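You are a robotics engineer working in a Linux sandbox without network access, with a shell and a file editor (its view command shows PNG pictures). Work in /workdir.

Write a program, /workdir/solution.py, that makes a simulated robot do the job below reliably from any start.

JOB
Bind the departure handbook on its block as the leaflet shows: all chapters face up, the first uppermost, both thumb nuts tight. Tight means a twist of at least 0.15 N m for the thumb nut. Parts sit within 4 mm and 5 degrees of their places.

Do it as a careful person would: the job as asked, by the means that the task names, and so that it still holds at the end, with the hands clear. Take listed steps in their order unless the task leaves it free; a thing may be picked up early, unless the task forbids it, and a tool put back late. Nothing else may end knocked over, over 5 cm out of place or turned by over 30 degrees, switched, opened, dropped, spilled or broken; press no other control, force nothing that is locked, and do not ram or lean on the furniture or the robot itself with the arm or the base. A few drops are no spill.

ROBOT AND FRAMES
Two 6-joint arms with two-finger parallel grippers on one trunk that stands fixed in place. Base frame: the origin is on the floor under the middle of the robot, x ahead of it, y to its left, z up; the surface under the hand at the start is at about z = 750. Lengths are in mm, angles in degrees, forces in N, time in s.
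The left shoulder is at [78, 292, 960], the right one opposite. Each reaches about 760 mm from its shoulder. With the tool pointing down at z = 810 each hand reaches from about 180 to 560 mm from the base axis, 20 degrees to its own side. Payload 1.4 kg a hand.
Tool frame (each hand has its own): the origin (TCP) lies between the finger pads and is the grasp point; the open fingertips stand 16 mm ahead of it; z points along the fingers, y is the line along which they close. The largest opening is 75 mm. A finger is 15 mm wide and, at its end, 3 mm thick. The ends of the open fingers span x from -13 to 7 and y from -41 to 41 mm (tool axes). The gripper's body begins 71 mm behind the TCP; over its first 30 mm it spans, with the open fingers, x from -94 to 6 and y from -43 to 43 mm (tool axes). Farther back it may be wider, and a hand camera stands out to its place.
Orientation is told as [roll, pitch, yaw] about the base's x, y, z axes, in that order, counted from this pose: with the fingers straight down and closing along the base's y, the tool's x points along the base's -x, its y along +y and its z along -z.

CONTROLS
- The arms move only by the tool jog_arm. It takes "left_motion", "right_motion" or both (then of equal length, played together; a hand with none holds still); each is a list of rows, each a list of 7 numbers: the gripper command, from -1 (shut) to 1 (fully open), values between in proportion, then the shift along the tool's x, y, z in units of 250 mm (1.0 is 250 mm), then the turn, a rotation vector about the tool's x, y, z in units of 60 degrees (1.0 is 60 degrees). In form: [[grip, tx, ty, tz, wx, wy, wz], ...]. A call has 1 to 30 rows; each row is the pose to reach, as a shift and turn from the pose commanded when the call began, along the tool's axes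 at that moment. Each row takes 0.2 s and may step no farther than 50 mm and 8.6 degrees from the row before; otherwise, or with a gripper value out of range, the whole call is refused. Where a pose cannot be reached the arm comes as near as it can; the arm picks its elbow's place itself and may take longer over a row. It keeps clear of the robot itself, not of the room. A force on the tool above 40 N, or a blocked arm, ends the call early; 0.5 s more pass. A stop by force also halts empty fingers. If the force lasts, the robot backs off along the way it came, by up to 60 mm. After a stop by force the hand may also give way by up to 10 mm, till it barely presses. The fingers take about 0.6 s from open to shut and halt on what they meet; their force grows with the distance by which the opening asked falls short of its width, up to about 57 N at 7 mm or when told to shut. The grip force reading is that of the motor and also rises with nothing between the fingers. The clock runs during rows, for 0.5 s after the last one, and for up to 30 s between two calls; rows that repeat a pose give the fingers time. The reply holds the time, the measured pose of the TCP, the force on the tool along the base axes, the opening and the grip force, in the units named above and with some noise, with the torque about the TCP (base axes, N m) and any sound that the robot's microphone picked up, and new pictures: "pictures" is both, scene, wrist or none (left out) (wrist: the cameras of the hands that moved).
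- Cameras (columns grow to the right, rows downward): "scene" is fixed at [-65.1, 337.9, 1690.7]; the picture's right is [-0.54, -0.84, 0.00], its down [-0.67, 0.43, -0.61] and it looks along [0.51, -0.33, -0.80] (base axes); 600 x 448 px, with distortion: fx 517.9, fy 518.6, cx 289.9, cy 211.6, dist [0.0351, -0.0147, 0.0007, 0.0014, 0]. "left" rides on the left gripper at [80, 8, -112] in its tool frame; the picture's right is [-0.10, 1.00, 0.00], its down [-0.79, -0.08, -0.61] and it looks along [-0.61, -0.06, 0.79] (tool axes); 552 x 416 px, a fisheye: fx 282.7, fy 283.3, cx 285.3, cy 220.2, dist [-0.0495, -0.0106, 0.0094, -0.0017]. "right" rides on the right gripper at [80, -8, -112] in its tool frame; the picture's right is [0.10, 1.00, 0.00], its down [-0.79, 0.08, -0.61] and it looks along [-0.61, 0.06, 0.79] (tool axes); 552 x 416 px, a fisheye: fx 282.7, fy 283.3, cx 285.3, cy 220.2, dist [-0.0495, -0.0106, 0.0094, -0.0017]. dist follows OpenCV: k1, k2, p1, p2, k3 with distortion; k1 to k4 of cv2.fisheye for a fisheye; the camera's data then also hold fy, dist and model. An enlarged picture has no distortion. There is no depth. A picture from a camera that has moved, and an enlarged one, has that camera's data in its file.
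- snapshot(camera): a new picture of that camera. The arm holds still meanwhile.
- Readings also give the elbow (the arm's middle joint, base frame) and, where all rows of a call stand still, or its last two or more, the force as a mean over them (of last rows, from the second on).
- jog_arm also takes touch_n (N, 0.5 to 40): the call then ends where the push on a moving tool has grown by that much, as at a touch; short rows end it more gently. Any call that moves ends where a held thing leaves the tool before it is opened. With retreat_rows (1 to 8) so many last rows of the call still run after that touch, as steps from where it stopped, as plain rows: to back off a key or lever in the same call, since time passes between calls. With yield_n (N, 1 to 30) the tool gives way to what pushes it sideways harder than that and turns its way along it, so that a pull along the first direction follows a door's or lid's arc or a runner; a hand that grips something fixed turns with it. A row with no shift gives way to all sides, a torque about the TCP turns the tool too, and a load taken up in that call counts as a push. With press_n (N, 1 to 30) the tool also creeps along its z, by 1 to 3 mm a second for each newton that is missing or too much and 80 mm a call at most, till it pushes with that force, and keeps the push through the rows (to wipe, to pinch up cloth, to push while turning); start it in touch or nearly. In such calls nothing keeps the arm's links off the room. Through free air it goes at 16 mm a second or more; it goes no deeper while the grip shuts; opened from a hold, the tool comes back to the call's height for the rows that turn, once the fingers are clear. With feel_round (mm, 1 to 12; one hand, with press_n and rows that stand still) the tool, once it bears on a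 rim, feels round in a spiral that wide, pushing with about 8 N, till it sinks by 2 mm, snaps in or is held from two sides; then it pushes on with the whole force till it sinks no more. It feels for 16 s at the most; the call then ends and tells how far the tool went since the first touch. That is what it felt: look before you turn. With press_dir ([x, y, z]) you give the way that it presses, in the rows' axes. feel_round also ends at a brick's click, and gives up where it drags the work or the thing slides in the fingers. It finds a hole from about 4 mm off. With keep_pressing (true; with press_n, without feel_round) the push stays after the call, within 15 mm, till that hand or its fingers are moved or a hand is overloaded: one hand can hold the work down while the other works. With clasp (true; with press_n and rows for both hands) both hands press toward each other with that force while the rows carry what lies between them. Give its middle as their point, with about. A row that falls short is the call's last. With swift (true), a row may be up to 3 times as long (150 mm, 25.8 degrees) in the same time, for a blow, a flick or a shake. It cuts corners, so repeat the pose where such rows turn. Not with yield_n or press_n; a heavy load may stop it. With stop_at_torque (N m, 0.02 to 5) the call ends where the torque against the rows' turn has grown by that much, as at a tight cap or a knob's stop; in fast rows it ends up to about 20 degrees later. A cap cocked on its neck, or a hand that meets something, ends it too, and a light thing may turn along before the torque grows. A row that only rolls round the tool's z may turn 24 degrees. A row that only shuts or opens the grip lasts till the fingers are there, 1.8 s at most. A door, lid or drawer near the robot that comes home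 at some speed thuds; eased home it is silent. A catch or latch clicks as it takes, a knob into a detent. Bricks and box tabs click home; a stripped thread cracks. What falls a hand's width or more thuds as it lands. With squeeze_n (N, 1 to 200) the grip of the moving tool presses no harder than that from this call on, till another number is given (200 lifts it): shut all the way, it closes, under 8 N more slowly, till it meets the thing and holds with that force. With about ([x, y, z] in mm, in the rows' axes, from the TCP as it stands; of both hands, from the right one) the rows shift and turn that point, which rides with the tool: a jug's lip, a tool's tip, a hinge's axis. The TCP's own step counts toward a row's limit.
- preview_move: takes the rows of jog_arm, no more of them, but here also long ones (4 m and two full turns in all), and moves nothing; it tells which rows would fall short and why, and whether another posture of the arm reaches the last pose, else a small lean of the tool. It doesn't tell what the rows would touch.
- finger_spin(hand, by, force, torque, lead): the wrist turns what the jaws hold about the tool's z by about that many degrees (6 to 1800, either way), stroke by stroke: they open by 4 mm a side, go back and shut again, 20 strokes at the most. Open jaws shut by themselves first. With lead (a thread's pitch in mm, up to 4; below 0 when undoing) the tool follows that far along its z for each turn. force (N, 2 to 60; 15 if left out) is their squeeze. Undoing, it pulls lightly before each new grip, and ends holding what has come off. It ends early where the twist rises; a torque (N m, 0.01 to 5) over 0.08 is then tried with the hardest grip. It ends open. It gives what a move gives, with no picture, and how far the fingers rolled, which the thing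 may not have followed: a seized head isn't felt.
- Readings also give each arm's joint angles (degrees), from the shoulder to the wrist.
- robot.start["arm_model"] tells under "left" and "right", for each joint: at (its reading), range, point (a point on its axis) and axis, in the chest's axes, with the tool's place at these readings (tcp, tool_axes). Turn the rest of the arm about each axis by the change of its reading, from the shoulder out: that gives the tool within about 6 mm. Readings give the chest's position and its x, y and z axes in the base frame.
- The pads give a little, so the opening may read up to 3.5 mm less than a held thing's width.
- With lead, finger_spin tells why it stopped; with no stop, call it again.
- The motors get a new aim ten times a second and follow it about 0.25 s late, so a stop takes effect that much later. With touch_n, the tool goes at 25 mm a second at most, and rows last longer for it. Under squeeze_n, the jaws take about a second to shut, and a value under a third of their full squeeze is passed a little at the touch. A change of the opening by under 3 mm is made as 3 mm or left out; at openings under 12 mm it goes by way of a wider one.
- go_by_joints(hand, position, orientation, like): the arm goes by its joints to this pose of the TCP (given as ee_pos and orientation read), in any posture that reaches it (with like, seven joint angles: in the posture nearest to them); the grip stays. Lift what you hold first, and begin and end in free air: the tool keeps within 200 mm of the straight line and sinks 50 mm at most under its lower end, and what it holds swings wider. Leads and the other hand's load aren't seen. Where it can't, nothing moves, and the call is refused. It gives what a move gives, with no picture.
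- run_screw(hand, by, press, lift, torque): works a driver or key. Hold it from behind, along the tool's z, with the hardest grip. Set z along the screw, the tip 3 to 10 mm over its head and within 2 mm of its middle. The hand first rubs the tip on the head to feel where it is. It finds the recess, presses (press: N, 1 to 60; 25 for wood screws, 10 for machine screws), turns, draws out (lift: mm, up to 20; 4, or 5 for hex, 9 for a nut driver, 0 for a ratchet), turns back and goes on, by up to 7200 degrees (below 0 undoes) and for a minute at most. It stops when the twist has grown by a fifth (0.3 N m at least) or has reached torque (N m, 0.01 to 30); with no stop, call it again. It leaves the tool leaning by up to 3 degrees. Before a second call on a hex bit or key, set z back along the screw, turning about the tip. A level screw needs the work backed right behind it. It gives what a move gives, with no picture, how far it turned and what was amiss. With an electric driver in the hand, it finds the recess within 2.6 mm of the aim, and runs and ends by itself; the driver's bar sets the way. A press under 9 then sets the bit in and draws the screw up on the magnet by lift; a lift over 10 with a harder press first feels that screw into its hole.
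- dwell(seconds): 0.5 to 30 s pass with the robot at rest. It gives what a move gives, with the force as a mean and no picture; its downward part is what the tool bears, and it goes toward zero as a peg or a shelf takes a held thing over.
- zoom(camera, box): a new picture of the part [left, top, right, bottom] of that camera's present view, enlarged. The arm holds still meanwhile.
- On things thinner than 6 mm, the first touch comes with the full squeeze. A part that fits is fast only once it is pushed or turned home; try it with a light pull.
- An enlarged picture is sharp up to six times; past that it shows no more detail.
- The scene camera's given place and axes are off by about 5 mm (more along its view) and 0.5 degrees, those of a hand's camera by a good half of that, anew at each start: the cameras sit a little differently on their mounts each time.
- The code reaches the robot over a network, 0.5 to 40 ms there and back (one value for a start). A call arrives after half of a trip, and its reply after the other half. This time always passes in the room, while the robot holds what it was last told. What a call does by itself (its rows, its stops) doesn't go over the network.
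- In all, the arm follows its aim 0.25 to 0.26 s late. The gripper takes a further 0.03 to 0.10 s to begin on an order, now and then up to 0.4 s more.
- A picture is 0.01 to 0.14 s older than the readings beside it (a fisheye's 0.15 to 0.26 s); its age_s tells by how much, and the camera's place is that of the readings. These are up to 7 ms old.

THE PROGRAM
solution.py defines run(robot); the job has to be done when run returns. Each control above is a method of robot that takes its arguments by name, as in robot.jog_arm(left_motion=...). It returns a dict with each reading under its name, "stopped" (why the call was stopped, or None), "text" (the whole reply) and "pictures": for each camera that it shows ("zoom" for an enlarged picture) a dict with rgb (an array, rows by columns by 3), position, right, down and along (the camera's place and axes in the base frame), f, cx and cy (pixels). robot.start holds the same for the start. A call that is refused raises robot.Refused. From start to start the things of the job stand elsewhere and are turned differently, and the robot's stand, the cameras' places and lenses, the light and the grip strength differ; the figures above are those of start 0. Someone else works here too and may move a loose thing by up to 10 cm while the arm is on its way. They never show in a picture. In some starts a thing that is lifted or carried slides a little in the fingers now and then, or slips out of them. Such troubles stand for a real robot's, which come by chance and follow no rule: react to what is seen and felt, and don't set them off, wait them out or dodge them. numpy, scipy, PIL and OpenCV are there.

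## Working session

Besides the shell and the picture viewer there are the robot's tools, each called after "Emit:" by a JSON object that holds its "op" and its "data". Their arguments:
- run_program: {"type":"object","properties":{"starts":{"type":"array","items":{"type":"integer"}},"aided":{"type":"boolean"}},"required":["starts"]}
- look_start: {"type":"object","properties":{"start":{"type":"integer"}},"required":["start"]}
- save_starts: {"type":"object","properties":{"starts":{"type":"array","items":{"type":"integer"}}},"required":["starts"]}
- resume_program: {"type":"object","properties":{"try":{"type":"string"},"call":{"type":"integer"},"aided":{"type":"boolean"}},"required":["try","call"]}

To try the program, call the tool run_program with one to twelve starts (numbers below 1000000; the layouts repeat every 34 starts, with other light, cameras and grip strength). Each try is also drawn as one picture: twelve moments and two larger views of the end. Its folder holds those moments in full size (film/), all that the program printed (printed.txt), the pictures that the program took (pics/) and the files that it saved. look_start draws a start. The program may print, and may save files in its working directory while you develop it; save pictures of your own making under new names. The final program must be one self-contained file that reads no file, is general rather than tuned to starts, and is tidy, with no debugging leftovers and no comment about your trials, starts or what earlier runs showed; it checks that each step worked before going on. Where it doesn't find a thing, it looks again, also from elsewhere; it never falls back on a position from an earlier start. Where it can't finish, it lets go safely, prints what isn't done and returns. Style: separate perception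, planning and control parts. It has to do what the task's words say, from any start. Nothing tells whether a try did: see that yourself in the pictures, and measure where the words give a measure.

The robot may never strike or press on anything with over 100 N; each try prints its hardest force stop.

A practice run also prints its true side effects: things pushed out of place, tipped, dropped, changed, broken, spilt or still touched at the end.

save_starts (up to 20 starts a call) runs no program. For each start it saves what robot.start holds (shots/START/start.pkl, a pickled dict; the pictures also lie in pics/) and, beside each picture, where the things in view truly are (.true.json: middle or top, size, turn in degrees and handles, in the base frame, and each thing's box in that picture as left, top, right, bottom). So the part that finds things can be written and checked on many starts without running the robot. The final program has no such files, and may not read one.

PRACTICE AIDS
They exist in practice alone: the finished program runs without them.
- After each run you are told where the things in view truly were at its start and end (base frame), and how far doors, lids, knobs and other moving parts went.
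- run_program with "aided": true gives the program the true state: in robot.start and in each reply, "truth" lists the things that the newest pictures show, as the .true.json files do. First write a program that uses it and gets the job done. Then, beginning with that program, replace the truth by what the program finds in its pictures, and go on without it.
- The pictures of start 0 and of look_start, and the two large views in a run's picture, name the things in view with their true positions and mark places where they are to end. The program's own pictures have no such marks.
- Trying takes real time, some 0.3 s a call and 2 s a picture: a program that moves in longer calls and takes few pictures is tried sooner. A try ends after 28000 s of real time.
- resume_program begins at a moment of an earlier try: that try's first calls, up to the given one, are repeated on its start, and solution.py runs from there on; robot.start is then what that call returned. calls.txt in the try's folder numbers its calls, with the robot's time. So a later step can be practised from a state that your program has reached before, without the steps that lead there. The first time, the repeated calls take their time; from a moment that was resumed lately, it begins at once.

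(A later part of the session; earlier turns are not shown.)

```bash
cd /workdir && sed -n '140,200p' runs/049_start172/log.txt | cut -c1-220; ls runs/049_start172; cat runs/049_start172/*.txt | tail -5 | cut -c1-200; grep -h "^posts" runs/04[89]_start*/log.txt | cut -c1-100
```

```text
align 340.4 [0.1 1.1 5.5] [-8.7 0.1 0.4] 0.92 bias [17.4 -1.7 -1.4] [-0.1 0.3 2.9]
miss [-0.9 0.1 -0.9 0.6]
trim [0.7 -0.4 -0.5 0.7 -0.1 -0.3] [0. -0. -0. 0. 0.16 -0.18] [-0.02 -0. 0.04 -0.04 0.02 -0.3 ]
align 342.6 [-0.1 1. 5.1] [-8.8 -0.1 0.4] 0.91 bias [17.6 -2. -1.5] [-0.2 0.4 2.9]
miss [-1. 0.1 -1. 0.7]
trim [0.9 -0.4 -0. 0.8 0.1 -0.4] [0. 0. 0. 0. 0.19 0. ] [-0.01 -0.04 0.03 0.11 0.19 0.12]
align 344.7 [1. 0.8 5. ] [-8.8 -0.1 0.2] 0.95 bias [17.5 -2.2 -1.6] [-0.2 0.5 2.8]
miss [0. -0. 0. 0.3]
down 347.1 [-0.7 -1.1 -9. ] [-10.6 1.5 0.4] 0.88 bias [16.9 -2.1 -1.5] [-0.3 0.5 3. ]
posts [-0.1 -0.1 0. ] [0. 0. 0.] 1.46
lies [-1.8 -0. -0.9] [-0.2 0.2 -1. ] 0.8
===== put on the front cover 356.0 532
sorter [379.5 -199. 898.6] [0.3 0. 0.7] 0.79 [-0.1 0.1 0. ] [0. 0. -0.] 0.79
rpre [-0.1 0.6 -0.3] [0. 0. 0.2] 0.56
shut 2.4 [-0.7 -1. -0.5]
hover 379.6 [3. -27.8 51.3] [-6.8 -1.7 -1.2] 0.96 bias [19. 4.1 -2.9] [-0.6 1. 4.1]
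posts [-0.1 0.1 0.4] [-0. -0. -0.1] 1.54
align 383.0 [3.5 0.4 7.8] [-8.2 0.1 -0.1] 0.97 bias [17.7 3.3 -2.4] [-0.4 0.6 4.3]
miss [2.4 -0.4 2.4 -0.5]
trim [-2.7 0.3 -2.8 0.2 -0.1 0.1] [0. 0.25 0. 0. -0.48 0. ] [-0.08 0.22 0.07 0.03 -0.77 0.07]
align 385.1 [0.1 1. 6.4] [-8.2 0.1 0.5] 0.98 bias [17.8 2.7 -3.6] [-0.5 0.9 4.4]
miss [-0.9 -0.1 -0.9 0.6]
trim [0.7 -0.3 -1.4 0.3 -0.2 -0.5] [0. -0. -0. 0.19 0.18 0. ] [-0.05 -0.03 -0. -0.07 0.05 -0.08]
align 387.3 [-1.3 1.2 5.9] [-8.2 0.1 0.8] 0.97 bias [19.3 2.1 -2.6] [-0.5 0.8 4. ]
miss [-2.3 -0. -2.3 1.1]
trim [2.1 -0.5 -0.8 0.3 -0.1 -0.8] [0. 0. 0. 0. 0.45 0. ] [-0.03 0.02 -0.05 0.02 0.27 0.03]
align 388.8 [0.1 0.9 5.8] [-8.3 0. 0.5] 0.97 bias [19.5 2. -2.6] [-0.5 0.9 4. ]
miss [-0.8 -0.2 -0.8 0.6]
down 391.2 [-1.1 -1.1 -8.6] [-10.2 1.8 0.5] 0.93 bias [18.7 2.1 -2.8] [-0.5 0.9 4.2]
posts [-0.1 -0. -1.6] [-0. -0. -0.2] 1.1
lies [-2. -0.5 0.3] [0.2 -0.2 -0.8] 0.86
===== take the right hand away 400.1 608
===== put on the clamping strip 16.6 612
board [446.9 433.5 756.5] [0.6 0.9 -13.2] 0.94
strip [442.3 409.4 770.3] [0.5 0.2 -13.2] 0.99
strip [445.7 408. 770.8] [0.5 0.3 -13.1] 0.99
shut 16.8 [0.8 1.8 -1.5] [-0.2 0.1 -0.1]
arrive cover [401. 219.4 840.9] [0.7 1.3 -3.9] 0.77
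arrive cover [401.7 225.3 843.3] [-2.6 0.7 -5.1] 0.77
posts [-3.7 -3.9 -29.5] [-0. -0. 0.1] 0.76 [-1.08 0.45 -0.01]
arrive cover [404. 217.7 843.3] [-0.9 -0.1 -4.2] 0.93
held [-0. -0. 0.2] [-0. -0.1 0. ] 0.87
align cover [405.2 217.7 842.4] [-0.2 -0.3 -4. ] 0.9
off [-0.17 -1.77 5.83 -0.21 -2.38 5.22] miss 2.9
trim [1.2 2. -2. 1. -0.5 0.4] [0. 0.33 0. -0.36 0.77 0.34] [-0.03 0.78 0.03 -0.5 0.95 0.37]
trim [0.2 -0.7 2.6 0.1 -0.8 -0.1] [0. -0.29 0. 0. -0.23 0. ] [-0.02 -0.31 -0.01 0.02 -0.3 -0.02]
align cover [405. 217.3 844.1] [-0.5 -0.4 -4.1] 0.92
off [1.33 0.06 1.76 1.34 0.29 1.09] miss 1.07
trim [-0.3 -0.2 2.1 0.1 -0.5 -0.2] [0. -0.37 -0. 0.21 -0.07 0. ] [-0.01 -0.38 0.05 0.23 -0. -0.01]
align cover [404.3 217.2 843.8] [-0.5 -0.2 -4.1] 0.93
off [1.31 0.23 3.86 1.33 0.45 3.49] miss 0.58
down cover [404.4 217.7 842.2] [-0.4 -0.2 -4.1] 0.93
DOWN [0. 0. 0.] [-0. 0.58 -0.04] [-6. 0.7 3.9]
held [0.3 0.2 -0. ] [-0. -1.2 0.1] 1.0
trim [-0.1 -0.8 -0.8 0.1 0.7 -0. ] [0. 0.1 0. 0. -0.26 0. ] [0.1 0. 0.09 -0.09 -0.09 0.1 ]
align cover [404.6 217.1 842.5] [-0.5 -0.1 -4.1] 0.91
off [0.79 0.27 3.23 0.79 0.38 4.26] miss 0.67
down cover [404.5 217.7 842. ] [-0.4 -0.1 -4.1] 0.92
DOWN [0. 0. 0.] [-0.24 0.49 0.09] [-7.6 0.8 5.1]
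held [0.6 -0.2 -0.3] [-0. -1.6 0.2] 1.0
trim [-1.2 -0.4 -1.2 0.2 1.2 -0.1] [0. 0.24 0. 0.17 -0.15 0. ] [0.05 0.16 0.05 -0.01 0.01 0.05]
calls.txt
film
film.png
log.txt
pics
plays.pkl
printed.txt
solution.py
views.pkl
Could not put on the clamping strip at try 2: the clamping strip is not seen in the hand
Could not put on the clamping strip at try 3: it does not go onto the post
Could not put on the clamping strip at try 4: the posts are not seen
Could not put on the clamping strip at try 5: the posts are not seen
Not done: put on the clamping strip; screw on the near thumb nut; screw on the far thumb nut; tighten the thumb nuts
posts [-0.1 0.3 -0.4] [-0. -0. -0.2] 1.14
posts [0.1 0.1 0.4] [0. 0. 0.1] 1.11
posts [-0.7 -0.6 -0.4] [0. 0. 0.] 0.84
posts [0. 0.1 0. ] [0. 0. 0.1] 0.86
posts [-0.1 -0.2 0. ] [0. 0. 0.] 0.99
posts [-0.2 0.1 0.4] [-0. -0. -0.1] 0.99
posts [0.1 -0.1 -0. ] [0. 0. 0.] 1.2
posts [-0. 0.1 0.4] [0. 0. 0.] 1.2
posts [-0. -0.1 -0.8] [-0. -0. -0.1] 1.04
posts [0.2 -0. 0.4] [0. 0. 0.2] 1.04
posts [-0. -0. -0.4] [0. 0. 0.] 1.39
posts [-0. -0. 0.4] [0. 0. 0.] 1.45
posts [-0. -0. -0.4] [0. 0. 0.] 1.4
posts [0.2 -0.7 0. ] [0. 0. 0.] 1.4
posts [-0.2 0.1 0.4] [-0. -0. -0.1] 1.39
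posts [0.1 0.1 0. ] [0. 0. 0.] 1.44
posts [-0.1 -0.1 0. ] [0. 0. 0.] 1.52
posts [0. 0.1 0. ] [0. 0. 0.] 1.58
posts [-0.1 -0. -1.6] [-0. -0. -0.2] 1.08
posts [1.6 0.1 -29.5] [0. 0. 0.7] 1.18 [-1.27 -4.21 -0.01]
posts [0. -0. 0.4] [-0. 0. -0.2] 1.17
posts [0.2 -0.2 0.4] [0. -0. 0.2] 1.21
posts [0.1 -0.5 -0.8] [-0. 0. -0.1] 0.88
posts [-0. -0. 0.4] [0. 0. 0.] 0.82
posts [-0.2 0.2 -0.4] [-0. 0. -0.3] 1.05
posts [0.1 0. 0.8] [0. -0. 0.2] 1.05
posts [-0. -0.2 -0.4] [0. 0. 0.] 1.23
posts [-0. 0.1 0.4] [0. 0. 0.] 1.25
posts [-0.1 0.1 -0.4] [0. -0. 0.1] 1.05
posts [0.1 -0. 0.4] [0. 0. 0.] 1.06
posts [-0. -0.2 -0.4] [0. 0. 0.] 1.4
posts [-0.1 0. 0.4] [-0. 0. -0.1] 1.43
posts [0.2 -0. -0.8] [0. -0. 0.1] 1.37
posts [-0.1 0. 0.4] [-0. 0. -0.1] 1.39
posts [0.1 0.1 0. ] [0. 0. 0.] 1.53
posts [0.1 -0.1 0. ] [0. 0. 0.] 1.56
posts [0.1 -0. 0.4] [0. -0. 0.2] 1.15
posts [0.7 0.5 -29.5] [0. 0. 0.4] 1.29 [0.61 1.46 -0.01]
posts [-0.2 -0. 0. ] [0. -0. -0.1] 1.14
posts [-0. -0. 0.4] [0. 0. 0.] 1.18
posts [-0.2 -0.4 0. ] [0. 0. 0.] 0.86
posts [0.1 -0.1 -0.8] [0. 0. 0.] 0.78
posts [-0.2 -0.1 0.4] [-0. 0. 0.1] 0.97
posts [-0.2 0.1 0.4] [0. -0. -0.3] 1.04
posts [0.1 -0.1 0. ] [-0. 0. 0.2] 1.15
posts [-0.1 -0. 0. ] [0. -0. -0.1] 1.21
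posts [0. -0.1 -0.8] [-0. 0. 0.1] 1.07
posts [-0.1 -0.1 0.8] [0. 0. 0.] 1.17
posts [0.1 0. -0.4] [-0. 0. 0.1] 1.47
posts [-0. -0.2 0.4] [0. -0. -0.1] 1.43
posts [-0. -0. -0.4] [0. 0. 0.] 1.47
posts [-0. 0.1 0.4] [0. 0. 0.] 1.59
posts [-0. -0.2 -0.4] [0. 0. 0.] 1.46
posts [-0. 0.1 0.4] [0. 0. 0.] 1.6
posts [0.1 -0.1 -0.4] [-0. 0. 0.1] 1.6
posts [-0.1 0.2 0.8] [0. -0. -0.1] 1.72
posts [0.2 -0.1 -0.8] [-0. 0. 0.2] 1.1
posts [1.4 1.2 -29.5] [-0. 0. 0.5] 1.21 [0.02 0.09 0.01]
posts [-0.2 0.2 0. ] [-0. 0. -0.2] 1.18
posts [0.2 -0. 0.4] [0. -0. 0.2] 1.17
posts [-0.4 -0.3 -0.4] [-0. 0. -0.2] 0.89
posts [-0. -0. -0.4] [0. 0. 0.] 0.85
posts [0.2 0.2 -0.4] [-0. 0. -0.3] 1.01
posts [0.1 0. 1.2] [0. -0. 0.2] 1.01
posts [-0.1 0. -0. ] [0. 0. 0.] 1.14
posts [0.1 -0.1 0. ] [0. 0. 0.] 1.17
posts [-0.1 -0.1 -0.8] [-0. 0. -0.1] 1.06
posts [-0.1 0.1 0.8] [0. 0. 0.] 1.09
posts [0.2 -0. -0.4] [0. -0. 0.2] 1.46
posts [-0. -0. 0.4] [0. 0. 0.] 1.49
posts [-0. -0. -0.4] [0. 0. 0.] 1.41
posts [-0. -0. 0.4] [0. 0. 0.] 1.46
posts [-0. -0. -0.4] [0. 0. 0.] 1.56
posts [-0. -0. 0.4] [0. 0. 0.] 1.63
posts [-0.2 -0.1 -2. ] [-0. 0. -0.3] 1.12
posts [1.7 0.1 -29.5] [-0. -0. 0.5] 1.24 [-1.97 -2.74 0.01]
posts [0. 0.4 0.4] [-0. -0. -0.1] 1.09
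posts [-0.2 0.1 0.8] [-0. -0. -0.2] 1.1
posts [-0.1 -0.4 -0.8] [0. 0. 0.1] 0.82
posts [-0.1 0. 0. ] [0. 0. 0.] 0.83
posts [-0.3 -0.2 -0.8] [-0. -0. -0.3] 0.93
posts [0.2 0.1 1.6] [0. 0. 0.2] 0.94
posts [-0.1 -0.2 -0.8] [-0. -0. -0.1] 1.07
posts [0. 0. 0.8] [0. 0. 0.1] 1.07
posts [0. 0. -0.8] [0. 0. 0.] 1.01
posts [-0. -0. 0.4] [0. 0. 0.] 1.01
posts [0.1 -0.1 -0.4] [0. 0. 0.1] 1.34
posts [0.1 0.1 0.8] [0. 0. 0.] 1.37
posts [0. -0.1 -0.8] [0. 0. 0.1] 1.31
posts [-0.1 0. 0.8] [-0. -0. -0.1] 1.35
posts [-0. -0. -0.4] [0. 0. 0.] 1.43
posts [-0. -0. 0.4] [0. 0. 0.] 1.47
posts [-0.1 0. -1.6] [-0. -0. -0.1] 1.05
posts [1.4 0.4 -29.5] [0. 0. 0.5] 1.13 [-2.3 1.67 -0.03]
posts [-0.5 0.5 0.4] [-0. -0. -0.1] 1.19
posts [0.1 -0.1 0.8] [0. 0. 0.1] 1.2
posts [-0.6 -0.9 -1.2] [0. 0. 0.] 0.88
posts [0. 0. 0.] [0. 0. 0.] 0.82
posts [-0.6 0.2 -0.8] [-0. -0. -0.6] 1.01
posts [0.2 0. 1.6] [0. 0. 0.4] 1.04
posts [-0.2 0.1 -0.8] [-0. -0. -0.3] 1.14
posts [0.3 -0.2 0.8] [0. 0. 0.4] 1.15
posts [0. -0.1 -0.8] [-0. -0. -0.1] 1.07
posts [0. 0.1 0.4] [0. 0. 0.1] 1.1
posts [0.3 -0.2 -0.4] [0. 0. 0.2] 1.41
posts [-0.2 0.1 0.4] [-0. -0. -0.1] 1.46
posts [0. -0.1 -0.4] [0. 0. 0.] 1.4
posts [-0. 0.1 0.8] [0. 0. 0.] 1.47
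posts [0.1 -0.1 -0.4] [0. 0. 0.1] 1.54
posts [-0.1 -0. 0. ] [-0. -0. -0.1] 1.6
posts [0.1 0.1 0. ] [0. 0. 0.2] 1.16
posts [0.6 -0.3 -29.5] [-0. -0. -0.5] 1.16 [-0.93 -1.25 -0. ]
posts [-0.4 0.1 0. ] [0. 0. -0.1] 1.15
posts [-0. -0. 0.4] [0. 0. 0.] 1.18
posts [-0.7 -0.5 0. ] [0. 0. 0.] 0.89
posts [0.1 0. -0.4] [-0. -0. 0.1] 0.86
posts [-0.3 0.1 -0.8] [0. 0. -0.3] 1.02
posts [0.1 0. 1.2] [-0. -0. 0.2] 1.05
posts [0.1 -0.1 -0.4] [-0. -0. 0.1] 1.17
posts [-0.1 -0. 0. ] [0. 0. -0.1] 1.17
posts [0. -0.1 0. ] [0. 0. 0.] 1.1
posts [0. 0. 0.8] [-0. -0. 0.1] 1.14
posts [0.2 -0.2 -0.8] [-0. -0. 0.1] 1.43
posts [-0.1 0.1 0. ] [0. 0. -0.1] 1.45
posts [-0.1 -0.1 0. ] [0. 0. 0.] 1.41
posts [0.1 0.1 0.4] [-0. -0. 0.1] 1.5
posts [-0.1 -0.1 -0.8] [0. 0. -0.1] 1.54
posts [-0. -0. 0.4] [0. 0. 0.] 1.64
posts [0.2 -0. 0. ] [-0. -0. 0.3] 1.12
posts [1.3 0.1 -29.5] [0. -0. 0.5] 1.25 [-1.9 -1.34 -0. ]
posts [0.3 0.2 0.4] [0. -0. -0.1] 1.18
posts [-0.2 0.1 0.8] [0. 0. 0.] 1.21
posts [-0.5 -0.8 -0.8] [-0. 0. 0.1] 0.84
posts [-0.2 0.3 0. ] [0. -0. -0.1] 0.83
posts [-0.3 0.7 -0.4] [0. -0. -0.4] 1.01
posts [0.2 -0. 1.2] [-0. 0. 0.3] 1.02
posts [0.1 -0.3 -0.4] [-0. 0. 0.1] 1.12
posts [-0.1 0.2 0.4] [0. 0. 0.] 1.13
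posts [-0. -0.2 -0.8] [0. -0. -0.1] 1.06
posts [-0.2 -0.5 -0.8] [0. -0. -0.1] 1.04
posts [0.1 0.1 0.4] [-0. 0. 0.1] 1.05
posts [-0.1 0.1 1.2] [0. 0. 0.] 1.08
posts [0.2 -0.2 -0.8] [-0. 0. 0.1] 1.38
posts [-0.1 0.2 0.4] [0. 0. 0.] 1.4
posts [0.1 -0.1 -0.4] [-0. 0. 0.1] 1.38
posts [-0.2 0.1 0.4] [0. -0. -0.1] 1.4
posts [0. 0.1 -0. ] [0. 0. 0.] 1.41
posts [0.1 -0.1 -0.4] [-0. 0. 0.1] 1.38
posts [-0.2 0.1 0.4] [0. -0. -0.1] 1.4
posts [0.1 0. -0. ] [0. 0. 0.] 1.4
posts [0.1 -0.1 -0.4] [-0. 0. 0.1] 1.37
posts [-0.1 0.5 0.8] [-0. -0. -0.2] 1.11
posts [-0.1 -0. 0.4] [0. 0. 0.] 1.12
posts [-0.3 -0.4 -0.4] [0. 0. 0.1] 0.86
posts [-0.1 0.1 0. ] [0. 0. 0.] 0.81
posts [-0.3 0.1 -0.8] [-0. -0. -0.5] 0.96
posts [0.2 -0.1 0.8] [0. 0. 0.3] 0.98
posts [-0.2 0.2 -0.4] [-0. -0. -0.3] 1.08
posts [0.2 -0.2 1.2] [0. 0. 0.3] 1.07
posts [-0.1 -0.1 -1.6] [-0. -0. -0.1] 1.01
posts [-0. 0.1 0.8] [0. 0. 0.] 1.01
posts [0.2 -0.1 -0.4] [0. 0. 0.3] 1.35
posts [0.1 0.1 0.8] [0. 0. 0.] 1.4
posts [-0. -0.1 -0.4] [0. 0. 0.1] 1.37
posts [-0. 0.1 0.4] [-0. -0. -0.1] 1.42
posts [-0. -0.1 -0.4] [0. 0. 0.1] 1.46
posts [-0.1 0. 0.8] [-0. -0. -0.1] 1.52
posts [-0. -0. -1.2] [-0. -0. -0.1] 1.05
posts [1.3 0.7 -29.5] [0. 0. 0.3] 1.11 [0.64 -1.63 0.01]
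posts [-0.4 0.4 1.1] [-0. 0. -0.1] 1.26
posts [0.3 -0.1 -0.4] [0. -0. 0.1] 1.3
posts [-0.3 0. -0.4] [-0. 0. -0.3] 0.89
posts [-0.2 0.1 0. ] [-0. 0. -0.1] 0.92
posts [-0.7 -0. 0.4] [-0. 0. -0.4] 1.08
posts [0.4 -0.3 0. ] [0. -0. 0.3] 1.11
posts [-0.4 0.3 0. ] [-0. 0. -0.3] 1.2
posts [0.4 -0.3 0. ] [0. -0. 0.3] 1.21
posts [0.3 -0.2 -0.4] [0. -0. 0.2] 1.12
posts [-0.2 0.1 0.4] [-0. 0. -0.1] 1.15
posts [0.3 -0.2 -0.4] [0. -0. 0.2] 1.38
posts [-0.1 0.1 0.4] [0. 0. 0.] 1.43
posts [0. -0.1 -0.4] [0. -0. 0.1] 1.39
posts [0.1 -0.1 0. ] [0. 0. 0.] 1.41
posts [-0.1 0.1 0.4] [0. 0. 0.] 1.51
posts [-0.1 -0. 0. ] [-0. 0. -0.1] 1.51
posts [0.1 -0. -0.4] [0. -0. 0.2] 1.22
posts [0.7 -0.2 -29.5] [-0. 0. -0.1] 1.19 [2.04 -3.07 -0. ]
posts [0.1 0.3 0.4] [0. 0. -0.2] 1.13
posts [0.1 -0.1 0.4] [-0. -0. 0.1] 1.11
posts [-0.3 -0.1 -0.8] [0. 0. -0.2] 0.87
posts [0.1 0. -0. ] [0. 0. 0.] 0.81
posts [-0.1 0. -0.4] [0. 0. -0.1] 0.97
posts [-0. -0. 0.4] [0. 0. 0.] 0.99
posts [-0. -0.1 0. ] [0. 0. -0.2] 1.13
posts [0.1 0.1 0.8] [-0. -0. 0.2] 1.14
posts [-0. -0.2 -1.2] [0. 0. 0.] 1.02
posts [0.1 0.1 1.2] [-0. -0. 0.1] 1.05
posts [-0.1 -0.1 -0.8] [0. 0. 0.] 1.4
posts [0. 0.2 0.4] [0. 0. -0.1] 1.39
posts [0.1 -0.1 -0.4] [-0. -0. 0.1] 1.37
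posts [-0. -0. 0.4] [0. 0. 0.] 1.4
posts [-0. -0. -0.4] [0. 0. 0.] 1.48
posts [0.1 0.1 0.8] [0. 0. 0.] 1.56
posts [-0.3 -0. -2.1] [0. 0. -0.3] 1.07
posts [1.5 -0.1 -29.5] [-0. 0. 0.6] 1.2 [-1.68 -3.08 -0. ]
posts [-0. 0.3 0.8] [-0. 0. -0.1] 1.17
posts [0.2 -0.2 0. ] [0. -0. 0.1] 1.2
posts [-0.6 -0.5 -0.4] [0. 0. 0.] 0.87
posts [-0.1 0.1 -0. ] [0. 0. 0.] 0.83
posts [-0.2 -0.2 -0.4] [-0. 0. -0.1] 1.09
posts [-0. -0. 0.4] [0. 0. 0.] 1.13
posts [0. 0. 0.] [0. 0. 0.] 1.19
posts [0. -0. 0.8] [0. -0. 0.1] 1.23
posts [0. -0.1 -0.8] [0. 0. 0.] 1.04
posts [-0.1 0. 0.8] [0. 0. 0.] 1.1
posts [0. -0.1 -0.8] [0. 0. 0.] 1.4
posts [0.1 0. 0.4] [0. -0. 0.1] 1.44
posts [-0. -0. -0.4] [0. 0. 0.] 1.36
posts [-0.1 0. 0.4] [-0. 0. -0.1] 1.49
posts [0.1 -0.1 -0.4] [0. -0. 0.1] 1.5
posts [-0.1 0. 0.4] [-0. 0. -0.1] 1.63
posts [0.1 -0. -0.4] [0. 0. 0.] 1.13
posts [1.7 0.1 -29.5] [0. -0. 0.6] 1.19 [-1.5 1.68 -0.03]
posts [0.1 0.3 0.4] [0. 0. 0.] 1.18
posts [-0.1 0. 0.8] [0. 0. 0.] 1.18
posts [-0.2 -0.4 -0.4] [-0. 0. -0.1] 0.86
posts [0.1 0.1 0. ] [0. 0. 0.] 0.77
posts [-0.2 -0.1 -0.4] [-0. 0. -0.1] 1.1
posts [-0. 0.1 0.4] [0. 0. 0.] 1.12
posts [-0.1 -0.1 0. ] [0. 0. 0.] 1.24
posts [-0. -0. 0.4] [0. 0. 0.] 1.27
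posts [-0. -0. -0.4] [0. 0. 0.] 1.09
posts [0.1 0. 0.4] [0. -0. 0.1] 1.14
posts [-0. -0. -0.4] [0. 0. 0.] 1.4
posts [-0. -0. 0.4] [0. 0. 0.] 1.44
posts [0. -0.1 -0.8] [0. 0. 0.] 1.41
posts [-0.1 0. 0.8] [0. 0. 0.] 1.47
posts [0.1 -0.1 -0.4] [0. -0. 0.1] 1.53
posts [-0.1 0. 0.4] [-0. 0. -0.1] 1.59
posts [0.1 -0.1 -0.4] [0. -0. 0.1] 1.12
posts [-3.5 -4. -29.5] [0. 0. 0.] 0.76 [-1.52 1.78 -0.03]
posts [0.6 -0.2 -29.5] [0. 0. 0.2] 0.55 [-1.19 1.67 -0.03]
posts [0.1 0.4 0.4] [-0. -0. -0.1] 1.18
posts [-0.1 0. 0.4] [0. 0. 0.] 1.19
posts [-0.4 -0.5 0. ] [0. 0. 0.1] 0.85
posts [-0.1 0. -0.4] [-0. -0. -0.1] 0.79
posts [-0.4 -0.3 -1.2] [-0. -0. -0.4] 0.97
posts [0.1 -0. 1.2] [0. 0. 0.3] 1.01
posts [0.2 0. 0.4] [0. 0. 0.2] 1.11
posts [-0.2 0.1 0.4] [-0. -0. -0.1] 1.15
posts [0.1 -0.1 -1.2] [0. 0. 0.] 1.05
posts [-0. -0. 0.8] [0. 0. 0.] 1.07
posts [0.1 0. -0.4] [0. 0. 0.1] 1.38
posts [-0.1 0. 0.4] [0. 0. 0.] 1.43
posts [0. -0.1 -0.4] [0. 0. 0.] 1.39
posts [-0.1 0. 0.4] [0. 0. 0.] 1.47
posts [0.1 0. 0. ] [0. 0. 0.] 1.51
posts [-0.1 0. 0.4] [0. 0. 0.] 1.59
posts [0.2 -0.2 -0.8] [0. 0. 0.2] 1.11
posts [1.3 0.6 -29.5] [-0. -0. 0.5] 1.2 [-0.05 -1.97 0.04]
posts [-0.2 0.1 0. ] [-0. -0. -0.1] 1.2
posts [0.2 -0. 0. ] [0. 0. 0.1] 1.26
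posts [-0.3 0.1 0. ] [-0. -0. -0.6] 0.9
posts [0. -0. 0.] [0. 0. 0.1] 0.92
posts [-0.6 -0.3 -0.8] [-0. -0. -0.2] 1.06
posts [0.3 -0.1 0.8] [0. 0. 0.3] 1.08
posts [0.5 0.4 -0.4] [0. 0. 0.] 1.29
posts [-0.1 0.1 0.4] [0. 0. 0.] 1.31
posts [0. -0.2 -0.4] [0. 0. 0.] 1.1
posts [-0.1 0.1 0.4] [0. 0. 0.] 1.11
posts [0.2 -0.1 -0.4] [0. 0. 0.1] 1.44
posts [-0.1 -0. 0. ] [-0. -0. -0.1] 1.5
posts [-0.1 0.1 0. ] [0. 0. 0.] 1.42
posts [0.1 -0. 0.4] [0. 0. 0.] 1.5
posts [0. -0.2 -0.4] [0. 0. 0.] 1.56
posts [-0.1 0.1 0.4] [0. 0. 0.1] 1.63
posts [0. -0. -0.4] [0. 0. 0.] 1.19
posts [1.1 0.5 -29.5] [0. 0. 0.6] 1.29 [-0.36 -1.4 0.01]
posts [-0.1 0.1 0. ] [-0. 0. -0.3] 1.15
posts [0.2 -0. 0.4] [0. -0. 0.2] 1.16
posts [-0.1 -0.6 -0.4] [0. 0. 0.] 0.85
posts [-0.1 0.1 0. ] [-0. 0. -0.1] 0.86
posts [-0.2 0.3 0. ] [-0. 0. -0.1] 1.0
posts [-0.2 0.2 0.8] [-0. 0. -0.1] 1.02
posts [-0.2 0.1 -0.8] [-0. 0. -0.3] 1.12
posts [0.3 -0.2 0.4] [0. -0. 0.3] 1.14
posts [0. -0.1 -0.8] [-0. 0. -0.1] 1.05
posts [0. -0.1 0.8] [0. -0. 0.2] 1.08
posts [0. -0. -0.4] [0. 0. 0.] 1.4
posts [-0.2 0.3 0.8] [-0. 0. -0.1] 1.5
posts [0.2 -0.1 -0.8] [0. -0. 0.2] 1.41
posts [-0.2 0.1 0.4] [-0. 0. -0.2] 1.51
posts [0.1 -0.1 -0.4] [0. -0. 0.1] 1.57
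posts [-0.1 0.1 0.4] [0. 0. 0.] 1.63
posts [0.1 -0.1 0. ] [0. -0. 0.2] 1.07
posts [1.2 0.7 -29.5] [0. 0. 0.4] 1.2 [0.76 -1.92 0.01]
posts [-0.2 0.3 0.8] [-0. -0. -0.1] 1.16
posts [-0. -0. 0.4] [0. 0. 0.] 1.16
posts [-0.1 -0. -0.4] [-0. -0. -0.2] 0.86
posts [-0. -0. -0.4] [0. 0. 0.] 0.81
posts [-0.3 0. -0.8] [-0. -0. -0.4] 0.99
posts [0. -0.2 0. ] [0. 0. 0.1] 0.97
posts [-0.1 -0. 0. ] [-0. -0. -0.1] 0.96
posts [0.2 0.1 1.6] [0. 0. 0.3] 0.99
posts [-0. -0.1 -0.4] [-0. -0. -0.1] 1.14
posts [0.1 0.1 0.4] [0. 0. 0.1] 1.14
posts [-0.1 0. -0.8] [0. 0. 0.] 1.06
posts [0.1 -0.1 0.8] [0. 0. 0.] 1.07
posts [0.1 -0.1 -0.8] [0. 0. 0.2] 1.36
posts [-0. 0.2 0.8] [-0. -0. -0.1] 1.39
posts [-0. -0. -0.4] [0. 0. 0.] 1.35
posts [0.1 -0.1 0. ] [0. 0. 0.] 1.4
posts [-0.1 -0.1 0. ] [0. 0. 0.] 1.46
posts [-0.1 0.1 0.4] [-0. -0. -0.1] 1.54
posts [-0.1 -0. -1.6] [-0. -0. -0.2] 1.1
posts [-3.7 -3.9 -29.5] [-0. -0. 0.1] 0.76 [-1.08 0.45 -0.01]
posts [2.4 -5.2 -29.5] [0. -0. 3.1] 0.98 [-0.88 0.36 -0.01]
posts [3.2 -7.9 -29.5] [0. -0. 1.3] 1.15 [1.39 -0.23 0. ]
posts [5.8 -5.2 -29.5] [0. -0. 3.3] 0.0 [-0.84 0.45 -0.01]
posts [2.3 -4.3 -29.5] [0. -0. 1.7] 0.0 [-0.85 0.28 -0.01]
posts [0.2 0.2 0.4] [-0. 0. -0.1] 1.12
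posts [-0. -0. 0.4] [0. 0. 0.] 1.14
posts [-0.4 -0.2 0. ] [-0. 0. -0.1] 0.88
posts [-0. -0. -0.4] [0. 0. 0.] 0.82
posts [-0.1 0.2 -0.4] [-0. 0. -0.1] 0.98
posts [-0. 0.2 1.2] [0. 0. 0.] 1.04
posts [-0.1 0.1 -0.8] [-0. 0. -0.1] 1.17
posts [0.1 -0.1 0.8] [0. -0. 0.2] 1.17
posts [0.1 -0.1 -0.8] [0. 0. 0.] 1.03
posts [-0.1 0. 0.8] [-0. 0. -0.1] 1.11
posts [0.1 -0.1 -0.8] [0. -0. 0.2] 1.42
posts [-0.1 0.1 0.4] [-0. 0. -0.1] 1.46
posts [0.1 -0.1 -0.4] [0. -0. 0.1] 1.38
posts [-0.2 0.1 0.8] [-0. 0. -0.2] 1.49
posts [0.1 -0.1 -0.4] [0. -0. 0.1] 1.52
posts [0.1 -0. 0.4] [0. 0. 0.] 1.61
posts [-0.2 -0. -2. ] [-0. 0. -0.3] 1.07
posts [1.2 1.2 -29.5] [-0. -0. 0.5] 1.18 [-0.85 -1.24 0.01]
posts [-0.2 0.1 0.8] [0. 0. -0.1] 1.17
posts [0.1 0.1 0.4] [-0. -0. 0.1] 1.17
posts [-0.2 0. -0.4] [0. 0. -0.3] 0.84
posts [-0. -0. -0.4] [0. 0. 0.] 0.86
posts [-0.1 -0. 0. ] [0. 0. -0.1] 1.03
posts [-0. -0. 0.4] [0. 0. 0.] 1.03
posts [0. -0.1 0. ] [0. 0. 0.] 1.23
posts [0.1 0.1 0.4] [-0. -0. 0.1] 1.24
posts [-0.1 -0. -0.8] [0. 0. -0.1] 1.08
posts [-0. -0. 0.4] [0. 0. 0.] 1.09
posts [0. -0. 0.] [-0. -0. 0.1] 1.38
posts [0. 0.1 0.4] [0. 0. -0.1] 1.44
posts [0.1 -0.1 -0.4] [-0. -0. 0.1] 1.39
posts [-0.1 0.1 0.4] [0. 0. -0.1] 1.42
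posts [0. -0. 0.] [-0. -0. 0.1] 1.5
posts [-0.1 -0. 0. ] [0. 0. -0.1] 1.57
posts [-0. -0. -0.4] [0. 0. 0.] 1.14
posts [1.4 -0. -29.5] [0. 0. 0.5] 1.24 [-1.57 -2.68 0.01]
posts [0.1 0.3 0. ] [-0. -0. -0.1] 1.19
posts [-0. -0.2 0.4] [0. 0. 0.] 1.21
posts [-0.4 -0.3 -0.4] [-0. -0. -0.1] 0.84
posts [0.1 0. 0. ] [0. 0. 0.] 0.82
posts [-0.3 -0.1 -1.2] [-0. -0. -0.4] 1.05
posts [0.1 -0. 1.6] [0. 0. 0.2] 1.04
posts [0. -0. 0.] [0. 0. 0.1] 1.24
posts [0.1 -0.1 0. ] [0. 0. 0.] 1.26
posts [0.1 0. -0.4] [0. 0. 0.1] 1.13
posts [-0.1 -0.1 0.4] [-0. -0. -0.1] 1.16
posts [0.2 -0. -0.4] [0. 0. 0.2] 1.39
posts [-0.1 0.1 0.4] [-0. -0. -0.1] 1.5
posts [0.1 -0.1 -0.4] [0. 0. 0.1] 1.42
posts [-0.1 -0. 0. ] [-0. -0. -0.1] 1.51
posts [0.1 0.1 0.4] [0. 0. 0.1] 1.55
posts [-0.1 -0. 0. ] [-0. -0. -0.1] 1.65
posts [0.1 -0. -0.4] [0. 0. 0.2] 1.14
posts [1.6 0.4 -29.5] [-0. 0. 0.6] 1.22 [-0.75 -0.1 0.01]
posts [0.2 0.3 0.4] [-0. 0. -0.2] 1.12
posts [0.1 -0.1 0.4] [0. -0. 0.1] 1.13
posts [-0.5 -0.6 -0.8] [0. 0. 0.] 0.85
posts [-0.1 0.1 0. ] [-0. 0. -0.1] 0.75
posts [-0. -0.1 -0.8] [-0. 0. -0.1] 0.94
posts [-0. 0. 1.5] [0. -0. 0.1] 1.01
posts [-0.2 0. -0.8] [-0. 0. -0.2] 1.05
posts [0.2 -0.1 0.8] [0. -0. 0.3] 1.13
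posts [-0.2 -0.1 -0.8] [0. 0. 0.] 1.02
posts [0.1 0. 0.8] [0. -0. 0.1] 1.15
posts [-0. -0. -0.4] [0. 0. 0.] 1.38
posts [-0. 0.1 0.4] [0. 0. 0.] 1.46
posts [-0. -0. -0.4] [0. 0. 0.] 1.37
posts [-0. -0. 0.4] [0. 0. 0.] 1.5
posts [-0. -0.2 -0.4] [0. 0. 0.] 1.49
posts [0.1 0.1 0.4] [0. -0. 0.1] 1.57
posts [-0.2 0. -0.8] [-0. 0. -0.2] 1.02
posts [1.5 1.3 -29.5] [-0. -0. 0.5] 1.16 [-0.29 -3.3 0.06]
posts [0.6 0.6 1.2] [0. -0. -0.1] 1.11
posts [-0. -0. 0.4] [0. 0. 0.] 1.07
posts [-0.5 -0.4 -0.8] [0. 0. 0.] 0.8
posts [0. -0.1 -0.4] [0. -0. -0.1] 0.76
posts [-0.1 0.1 -1.2] [0. -0. -0.2] 0.97
posts [-0.1 0.2 2. ] [-0. 0. 0.1] 0.93
posts [-0. -0. -0.4] [0. 0. 0.] 1.1
posts [-0.1 0. 0.8] [0. -0. -0.1] 1.05
posts [0.3 0.1 -0.8] [-0. 0. 0.3] 1.02
posts [-0.1 -0.1 0.8] [0. 0. 0.] 1.05
posts [0.1 -0.1 -0.8] [0. 0. 0.] 1.28
posts [0. 0.1 0.8] [0. 0. 0.] 1.36
posts [-0.1 -0.2 -1.2] [0. -0. -0.1] 1.29
posts [0.1 0.3 1.6] [-0. 0. 0.2] 1.42
posts [-0.1 -0.3 -1.2] [0. -0. -0.1] 1.41
posts [0. 0.1 0.8] [0. 0. 0.] 1.47
posts [0.1 -0. -1.2] [-0. 0. 0.1] 1.04
posts [1.3 0.5 -29.5] [-0. 0. 0.4] 1.12 [-2.57 -3.51 0.06]
posts [0. 0.6 0.8] [0. 0. -0.1] 1.14
posts [0. -0. 0.8] [0. 0. 0.] 1.16
posts [-0.5 -0.5 -0.8] [-0. -0. 0.1] 0.83
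posts [-0.1 0.1 0. ] [0. 0. -0.1] 0.75
posts [-0.2 -0.3 -1.2] [0. 0. -0.2] 0.97
posts [-0.1 0.1 1.2] [0. 0. 0.] 0.99
posts [-0.1 -0.3 -1.2] [0. 0. -0.2] 1.05
posts [-0.3 -0.3 0.8] [0. 0. 0.] 1.04
posts [-0. -0.1 -0.4] [0. 0. 0.] 1.04
posts [0.2 0.1 1.6] [-0. -0. 0.3] 1.09
posts [0.1 -0.2 -1.2] [-0. -0. 0.1] 1.04
posts [-0.2 0.1 0.8] [0. 0. -0.2] 1.05
posts [0.3 -0.2 -0.8] [-0. -0. 0.3] 1.34
posts [-0.1 0.2 0.8] [0. 0. -0.1] 1.4
posts [0.1 0. -0.4] [-0. -0. 0.1] 1.34
posts [-0. 0. 0.4] [0. 0. 0.] 1.44
posts [0.1 -0.1 -0.4] [-0. -0. 0.1] 1.46
posts [0. 0.1 0.8] [0. 0. 0.] 1.52
posts [-0.1 -0.1 -1.2] [0. 0. -0.1] 1.1
posts [1.3 0.4 -29.5] [-0. -0. 0.4] 1.13 [-1.11 -1.19 -0. ]
posts [2.2 0. -29.5] [-0. -0. 0.7] 1.12 [-0.88 -1.04 -0. ]
posts [-0.1 0.4 1.2] [-0. 0. -0.1] 1.15
posts [0. -0.1 0. ] [0. 0. 0.] 1.18
posts [-0.2 -0.4 -0.4] [-0. 0. -0.1] 0.82
posts [-0.1 0.2 0. ] [0. 0. 0.] 0.84
posts [-1. 0.4 0.4] [-0. 0. -0.5] 1.02
posts [0.7 -0.4 0. ] [0. -0. 0.4] 1.06
posts [-0.2 0. -0.4] [-0. 0. -0.1] 1.15
posts [-0. -0.2 0.4] [0. -0. 0.1] 1.15
posts [-0.1 -0. -0.4] [0. 0. 0.] 1.03
posts [0.1 -0.1 0.4] [0. -0. 0.1] 1.05
posts [-0.1 -0. -0.4] [0. 0. 0.] 1.32
posts [-0. 0.2 0.8] [0. -0. 0.1] 1.37
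posts [0.4 -0.3 -1.2] [0. -0. 0.1] 1.3
posts [-0.4 0.3 0.8] [-0. 0. -0.1] 1.34
posts [0. -0.1 0. ] [0. 0. 0.] 1.41
posts [0.2 -0. 0. ] [0. -0. 0.1] 1.44
posts [-0.1 -0. -0.4] [0. 0. 0.] 1.11
posts [0.3 0.6 -29.5] [-0. -0. 0.5] 1.16 [1.86 -3.47 -0. ]
posts [0.1 0.6 -29.5] [-0. 0. 0.6] 1.17 [1.51 -3.01 0. ]
```

View /workdir/runs/049_start172/film.png

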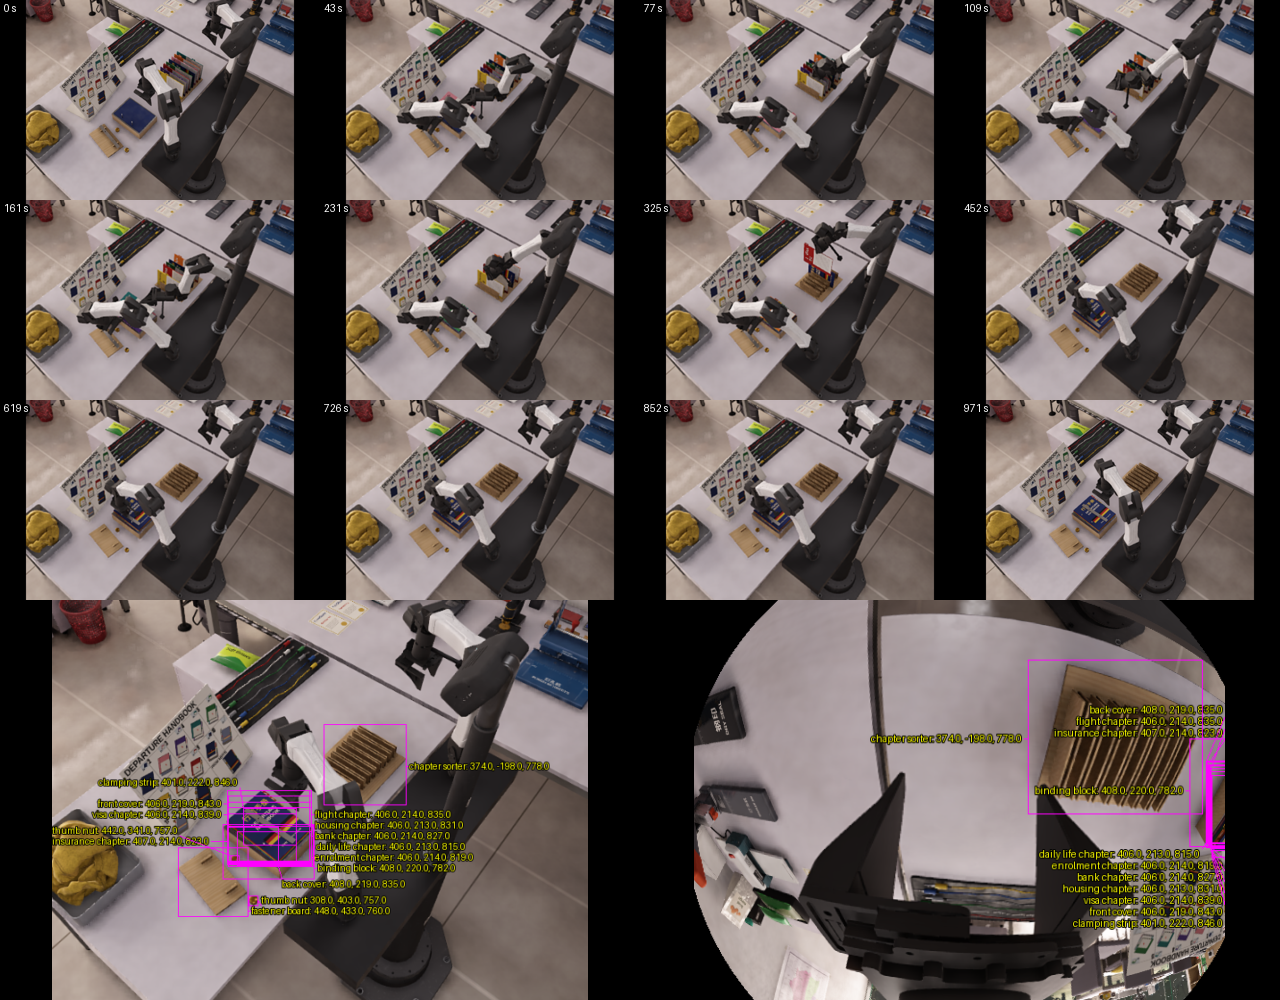

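```bash
cd /workdir && for f in runs/04[689]_start*/log.txt; do grep -B2 "^posts.*-29.5" $f | head -3 | awk -v n=$(echo $f | cut -d/ -f2) 'BEGIN{printf "%s ", n} {printf "%s | ", $0} END{print ""}' | sed 's/arrive cover//g' | cut -c1-190; done
```

```text
046_start101  [499.5 115.9 843.1] [0.6 1.6 -4.1] 0.83 |  [500.3 115.6 844.7] [-0. 0. -4.2] 0.77 | posts [1.1 0.4 -29.5] [-0. -0. 0.3] 1.17 [-1.52 1.7 -0.02] | 
046_start104  [401.1 218.9 841.5] [0.7 0.9 -3.7] 0.79 |  [401.7 218.3 843.1] [0. 0. -3.7] 0.81 | posts [1.5 0.3 -29.5] [0. 0. 0.7] 1.19 [-1.3 0.47 -0.01] | 
046_start109  [401.2 168.9 838.9] [1.4 0.8 -3.4] 0.83 |  [401.7 167.9 841.9] [0.1 0. -3.4] 0.85 | posts [1.2 0.5 -29.5] [0. 0. 0.4] 1.19 [-1.47 -2.54 0.01] | 
046_start120  [513.5 164.5 842.5] [-0.2 -2.2 1.3] 0.94 |  [511.9 164.7 842.1] [0.1 0. 1.3] 0.9 | posts [1.3 1.3 -29.5] [0. -0. 0.3] 1.14 [-1.09 -0.84 -0.01] | 
046_start133  [510.7 217. 841.1] [0.9 -0.5 1.3] 0.78 |  [512. 215.9 841.7] [0.4 0.2 1.2] 0.83 | posts [1.7 0.4 -29.5] [-0. -0. 0.5] 1.16 [2.14 -3.29 -0. ] | 
046_start147  [460.3 68.9 839.7] [1. -1.1 0.1] 0.82 |  [459.6 68.4 841.9] [-0. 0. 0.] 0.82 | posts [1.5 0.9 -29.5] [0. -0. 0.5] 1.16 [-2.85 -3.48 0.06] | 
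046_start151  [404.6 62.8 846.1] [-0.5 0.6 -1.7] 0.89 |  [405. 62.8 844.9] [0.1 -0. -1.7] 0.8 | posts [1. 1.3 -29.5] [0. -0. 0.2] 1.17 [0.48 3.27 -0. ] | 
046_start157  [502.5 217. 843.6] [0.3 -0.3 -3.8] 0.89 |  [501.4 217.3 844.3] [0.2 0.1 -3.8] 0.9 | posts [1.2 0.4 -29.5] [-0. 0. 0.5] 1.23 [-3.44 1.05 -0.02] | 
046_start72  [448.1 168.7 838.2] [1.9 1.5 -4.8] 0.89 |  [448.9 167.5 842.3] [0. 0. -4.8] 0.88 | posts [1.4 0.8 -29.5] [0. -0. 0.6] 1.17 [-1.43 -3.84 -0. ] | 
046_start73  [408.2 217.2 844.4] [-0.6 -0.1 -1. ] 0.79 |  [408.1 217.8 843. ] [-0. 0. -1.] 0.74 | posts [1.3 0.2 -29.5] [-0. 0. 0.4] 1.11 [0.74 1.61 -0.01] | 
046_start84  [458.2 165.3 843.3] [-0.2 -0.5 -0.6] 0.87 |  [457.9 164.9 842.9] [0.2 -0.1 -0.6] 0.85 | posts [1.2 1.1 -29.5] [-0. 0. 0.4] 1.14 [-1.5 1.12 -0.01] | 
046_start98  [460. 270. 845.] [-0.2 -1. 0.3] 0.87 |  [459.7 269.8 846.6] [-0. -0.2 0.3] 0.82 | posts [1.3 0.4 -29.5] [-0. -0. 0.5] 1.19 [-1.08 2.43 -0.02] | 
048_start140  [448.1 168.4 843. ] [-0.2 0.5 -4.9] 0.9 |  [448.4 168.8 842.5] [-0.1 0. -4.9] 0.85 | posts [1.6 0.1 -29.5] [0. 0. 0.7] 1.18 [-1.27 -4.21 -0.01] | 
048_start141  [409. 218.2 844. ] [-0. 0.1 -0.7] 0.92 |  [409. 218.2 844. ] [-0. -0. -0.8] 0.89 | posts [0.7 0.5 -29.5] [0. 0. 0.4] 1.29 [0.61 1.46 -0.01] | 
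048_start142  [464.1 64.8 843.1] [0.1 -1.9 1.9] 0.9 |  [462.6 64.5 843.2] [0.2 -0.1 1.9] 0.87 | posts [1.4 1.2 -29.5] [-0. 0. 0.5] 1.21 [0.02 0.09 0.01] | 
048_start145  [404.3 169.6 838.9] [1.2 -0.3 -2.5] 0.85 |  [403.9 168.5 841.6] [0.1 0. -2.5] 0.89 | posts [1.7 0.1 -29.5] [-0. -0. 0.5] 1.24 [-1.97 -2.74 0.01] | 
048_start150  [457.4 218. 843.8] [-0.1 -0.7 -1.2] 0.84 |  [456.2 217.1 843.9] [0. 0.1 -1.4] 0.81 | posts [1.4 0.4 -29.5] [0. 0. 0.5] 1.13 [-2.3 1.67 -0.03] | 
048_start154  [513.5 165.4 840.8] [-0.4 -1.7 1.9] 0.78 |  [512.2 165.4 840.3] [0.1 0.1 2. ] 0.8 | posts [0.6 -0.3 -29.5] [-0. -0. -0.5] 1.16 [-0.93 -1.25 -0. ] | 
048_start155  [396.1 119.4 839.6] [1.3 1.6 -5.4] 0.82 |  [397.2 118.4 842.4] [-0. 0. -5.4] 0.82 | posts [1.3 0.1 -29.5] [0. -0. 0.5] 1.25 [-1.9 -1.34 -0. ] | 
048_start160 
048_start162  [456.7 217.1 840.3] [0.8 0.4 -0.9] 0.78 |  [457. 216.6 841.9] [-0. 0. -0.9] 0.77 | posts [1.3 0.7 -29.5] [0. 0. 0.3] 1.11 [0.64 -1.63 0.01] | 
048_start167  [512. 219.2 841.6] [1.1 -0.9 2. ] 0.82 |  [512.6 216.5 842.6] [0.2 0.2 1.6] 0.83 | posts [0.7 -0.2 -29.5] [-0. 0. -0.1] 1.19 [2.04 -3.07 -0. ] | 
048_start168  [449.6 168.9 838.1] [1.6 1.1 -4.5] 0.78 |  [450.3 167.8 841.6] [0. 0. -4.5] 0.82 | posts [1.5 -0.1 -29.5] [-0. 0. 0.6] 1.2 [-1.68 -3.08 -0. ] | 
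048_start169  [498.9 115.2 843.1] [0.6 1.4 -4.4] 0.86 |  [498.1 115.3 843.6] [-0.1 0.4 -4.5] 0.8 | posts [1.7 0.1 -29.5] [0. -0. 0.6] 1.19 [-1.5 1.68 -0.03] | 
049_start135  [499.1 115.2 844.2] [0.3 1.5 -4.4] 0.77 |  [499.9 121.8 845.5] [-2.5 0.7 -5.5] 0.83 | posts [-3.5 -4. -29.5] [0. 0. 0.] 0.76 [-1.52 1.78 -0.03] | 
049_start160  [471.9 115.3 840.8] [0.5 -3.3 4.8] 0.87 |  [469.3 115.8 843.2] [0. -0.4 4.8] 0.83 | posts [1.3 0.6 -29.5] [-0. -0. 0.5] 1.2 [-0.05 -1.97 0.04] | 
049_start170  [457.4 267.1 842. ] [0.4 -0.6 -1.5] 0.88 |  [456.9 266.8 842.8] [0. -0. -1.5] 0.87 | posts [1.1 0.5 -29.5] [0. 0. 0.6] 1.29 [-0.36 -1.4 0.01] | 
049_start171  [459.1 216.3 841. ] [0.8 -0.1 -0.4] 0.84 |  [458.9 215.7 842.7] [-0. 0. -0.4] 0.86 | posts [1.2 0.7 -29.5] [0. 0. 0.4] 1.2 [0.76 -1.92 0.01] | 
049_start172  [401. 219.4 840.9] [0.7 1.3 -3.9] 0.77 |  [401.7 225.3 843.3] [-2.6 0.7 -5.1] 0.77 | posts [-3.7 -3.9 -29.5] [-0. -0. 0.1] 0.76 [-1.08 0.45 -0.01] | 
049_start173  [408.4 117.2 841. ] [0.7 -0.6 -0.4] 0.86 |  [407.9 116.6 842.5] [0.1 -0. -0.4] 0.84 | posts [1.2 1.2 -29.5] [-0. -0. 0.5] 1.18 [-0.85 -1.24 0.01] | 
049_start177  [402.2 170. 838.2] [1.7 0.7 -3.5] 0.82 |  [402.7 168.7 841.8] [0. 0.1 -3.5] 0.83 | posts [1.4 -0. -29.5] [0. 0. 0.5] 1.24 [-1.57 -2.68 0.01] | 
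049_start178  [468.4 66.2 843.2] [-0.3 -2.7 3.1] 0.88 |  [466.4 66.5 842.5] [-0.1 -0. 3.1] 0.83 | posts [1.6 0.4 -29.5] [-0. 0. 0.6] 1.22 [-0.75 -0.1 0.01] | 
049_start180  [462.8 68.4 839.6] [1.2 -1.3 1.6] 0.89 |  [461.8 67.5 842.2] [0. -0. 1.6] 0.9 | posts [1.5 1.3 -29.5] [-0. -0. 0.5] 1.16 [-0.29 -3.3 0.06] | 
049_start181  [460.3 69.8 840. ] [0.8 -1.1 -0.1] 0.77 |  [459.4 69.1 841.8] [0. 0. -0.1] 0.77 | posts [1.3 0.5 -29.5] [-0. 0. 0.4] 1.12 [-2.57 -3.51 0.06] | 
049_start188  [513.3 165.2 842.6] [-0.4 -1.8 1.2] 0.86 |  [512.1 165.1 841.6] [0. -0.1 1.2] 0.84 | posts [1.3 0.4 -29.5] [-0. -0. 0.4] 1.13 [-1.11 -1.19 -0. ] | 
049_start201  [511.7 217.6 841.1] [1.1 -0.6 1.3] 0.84 |  [512.7 216.3 842.9] [0.5 -0.2 1.1] 0.84 | posts [0.3 0.6 -29.5] [-0. -0. 0.5] 1.16 [1.86 -3.47 -0. ] | 
```

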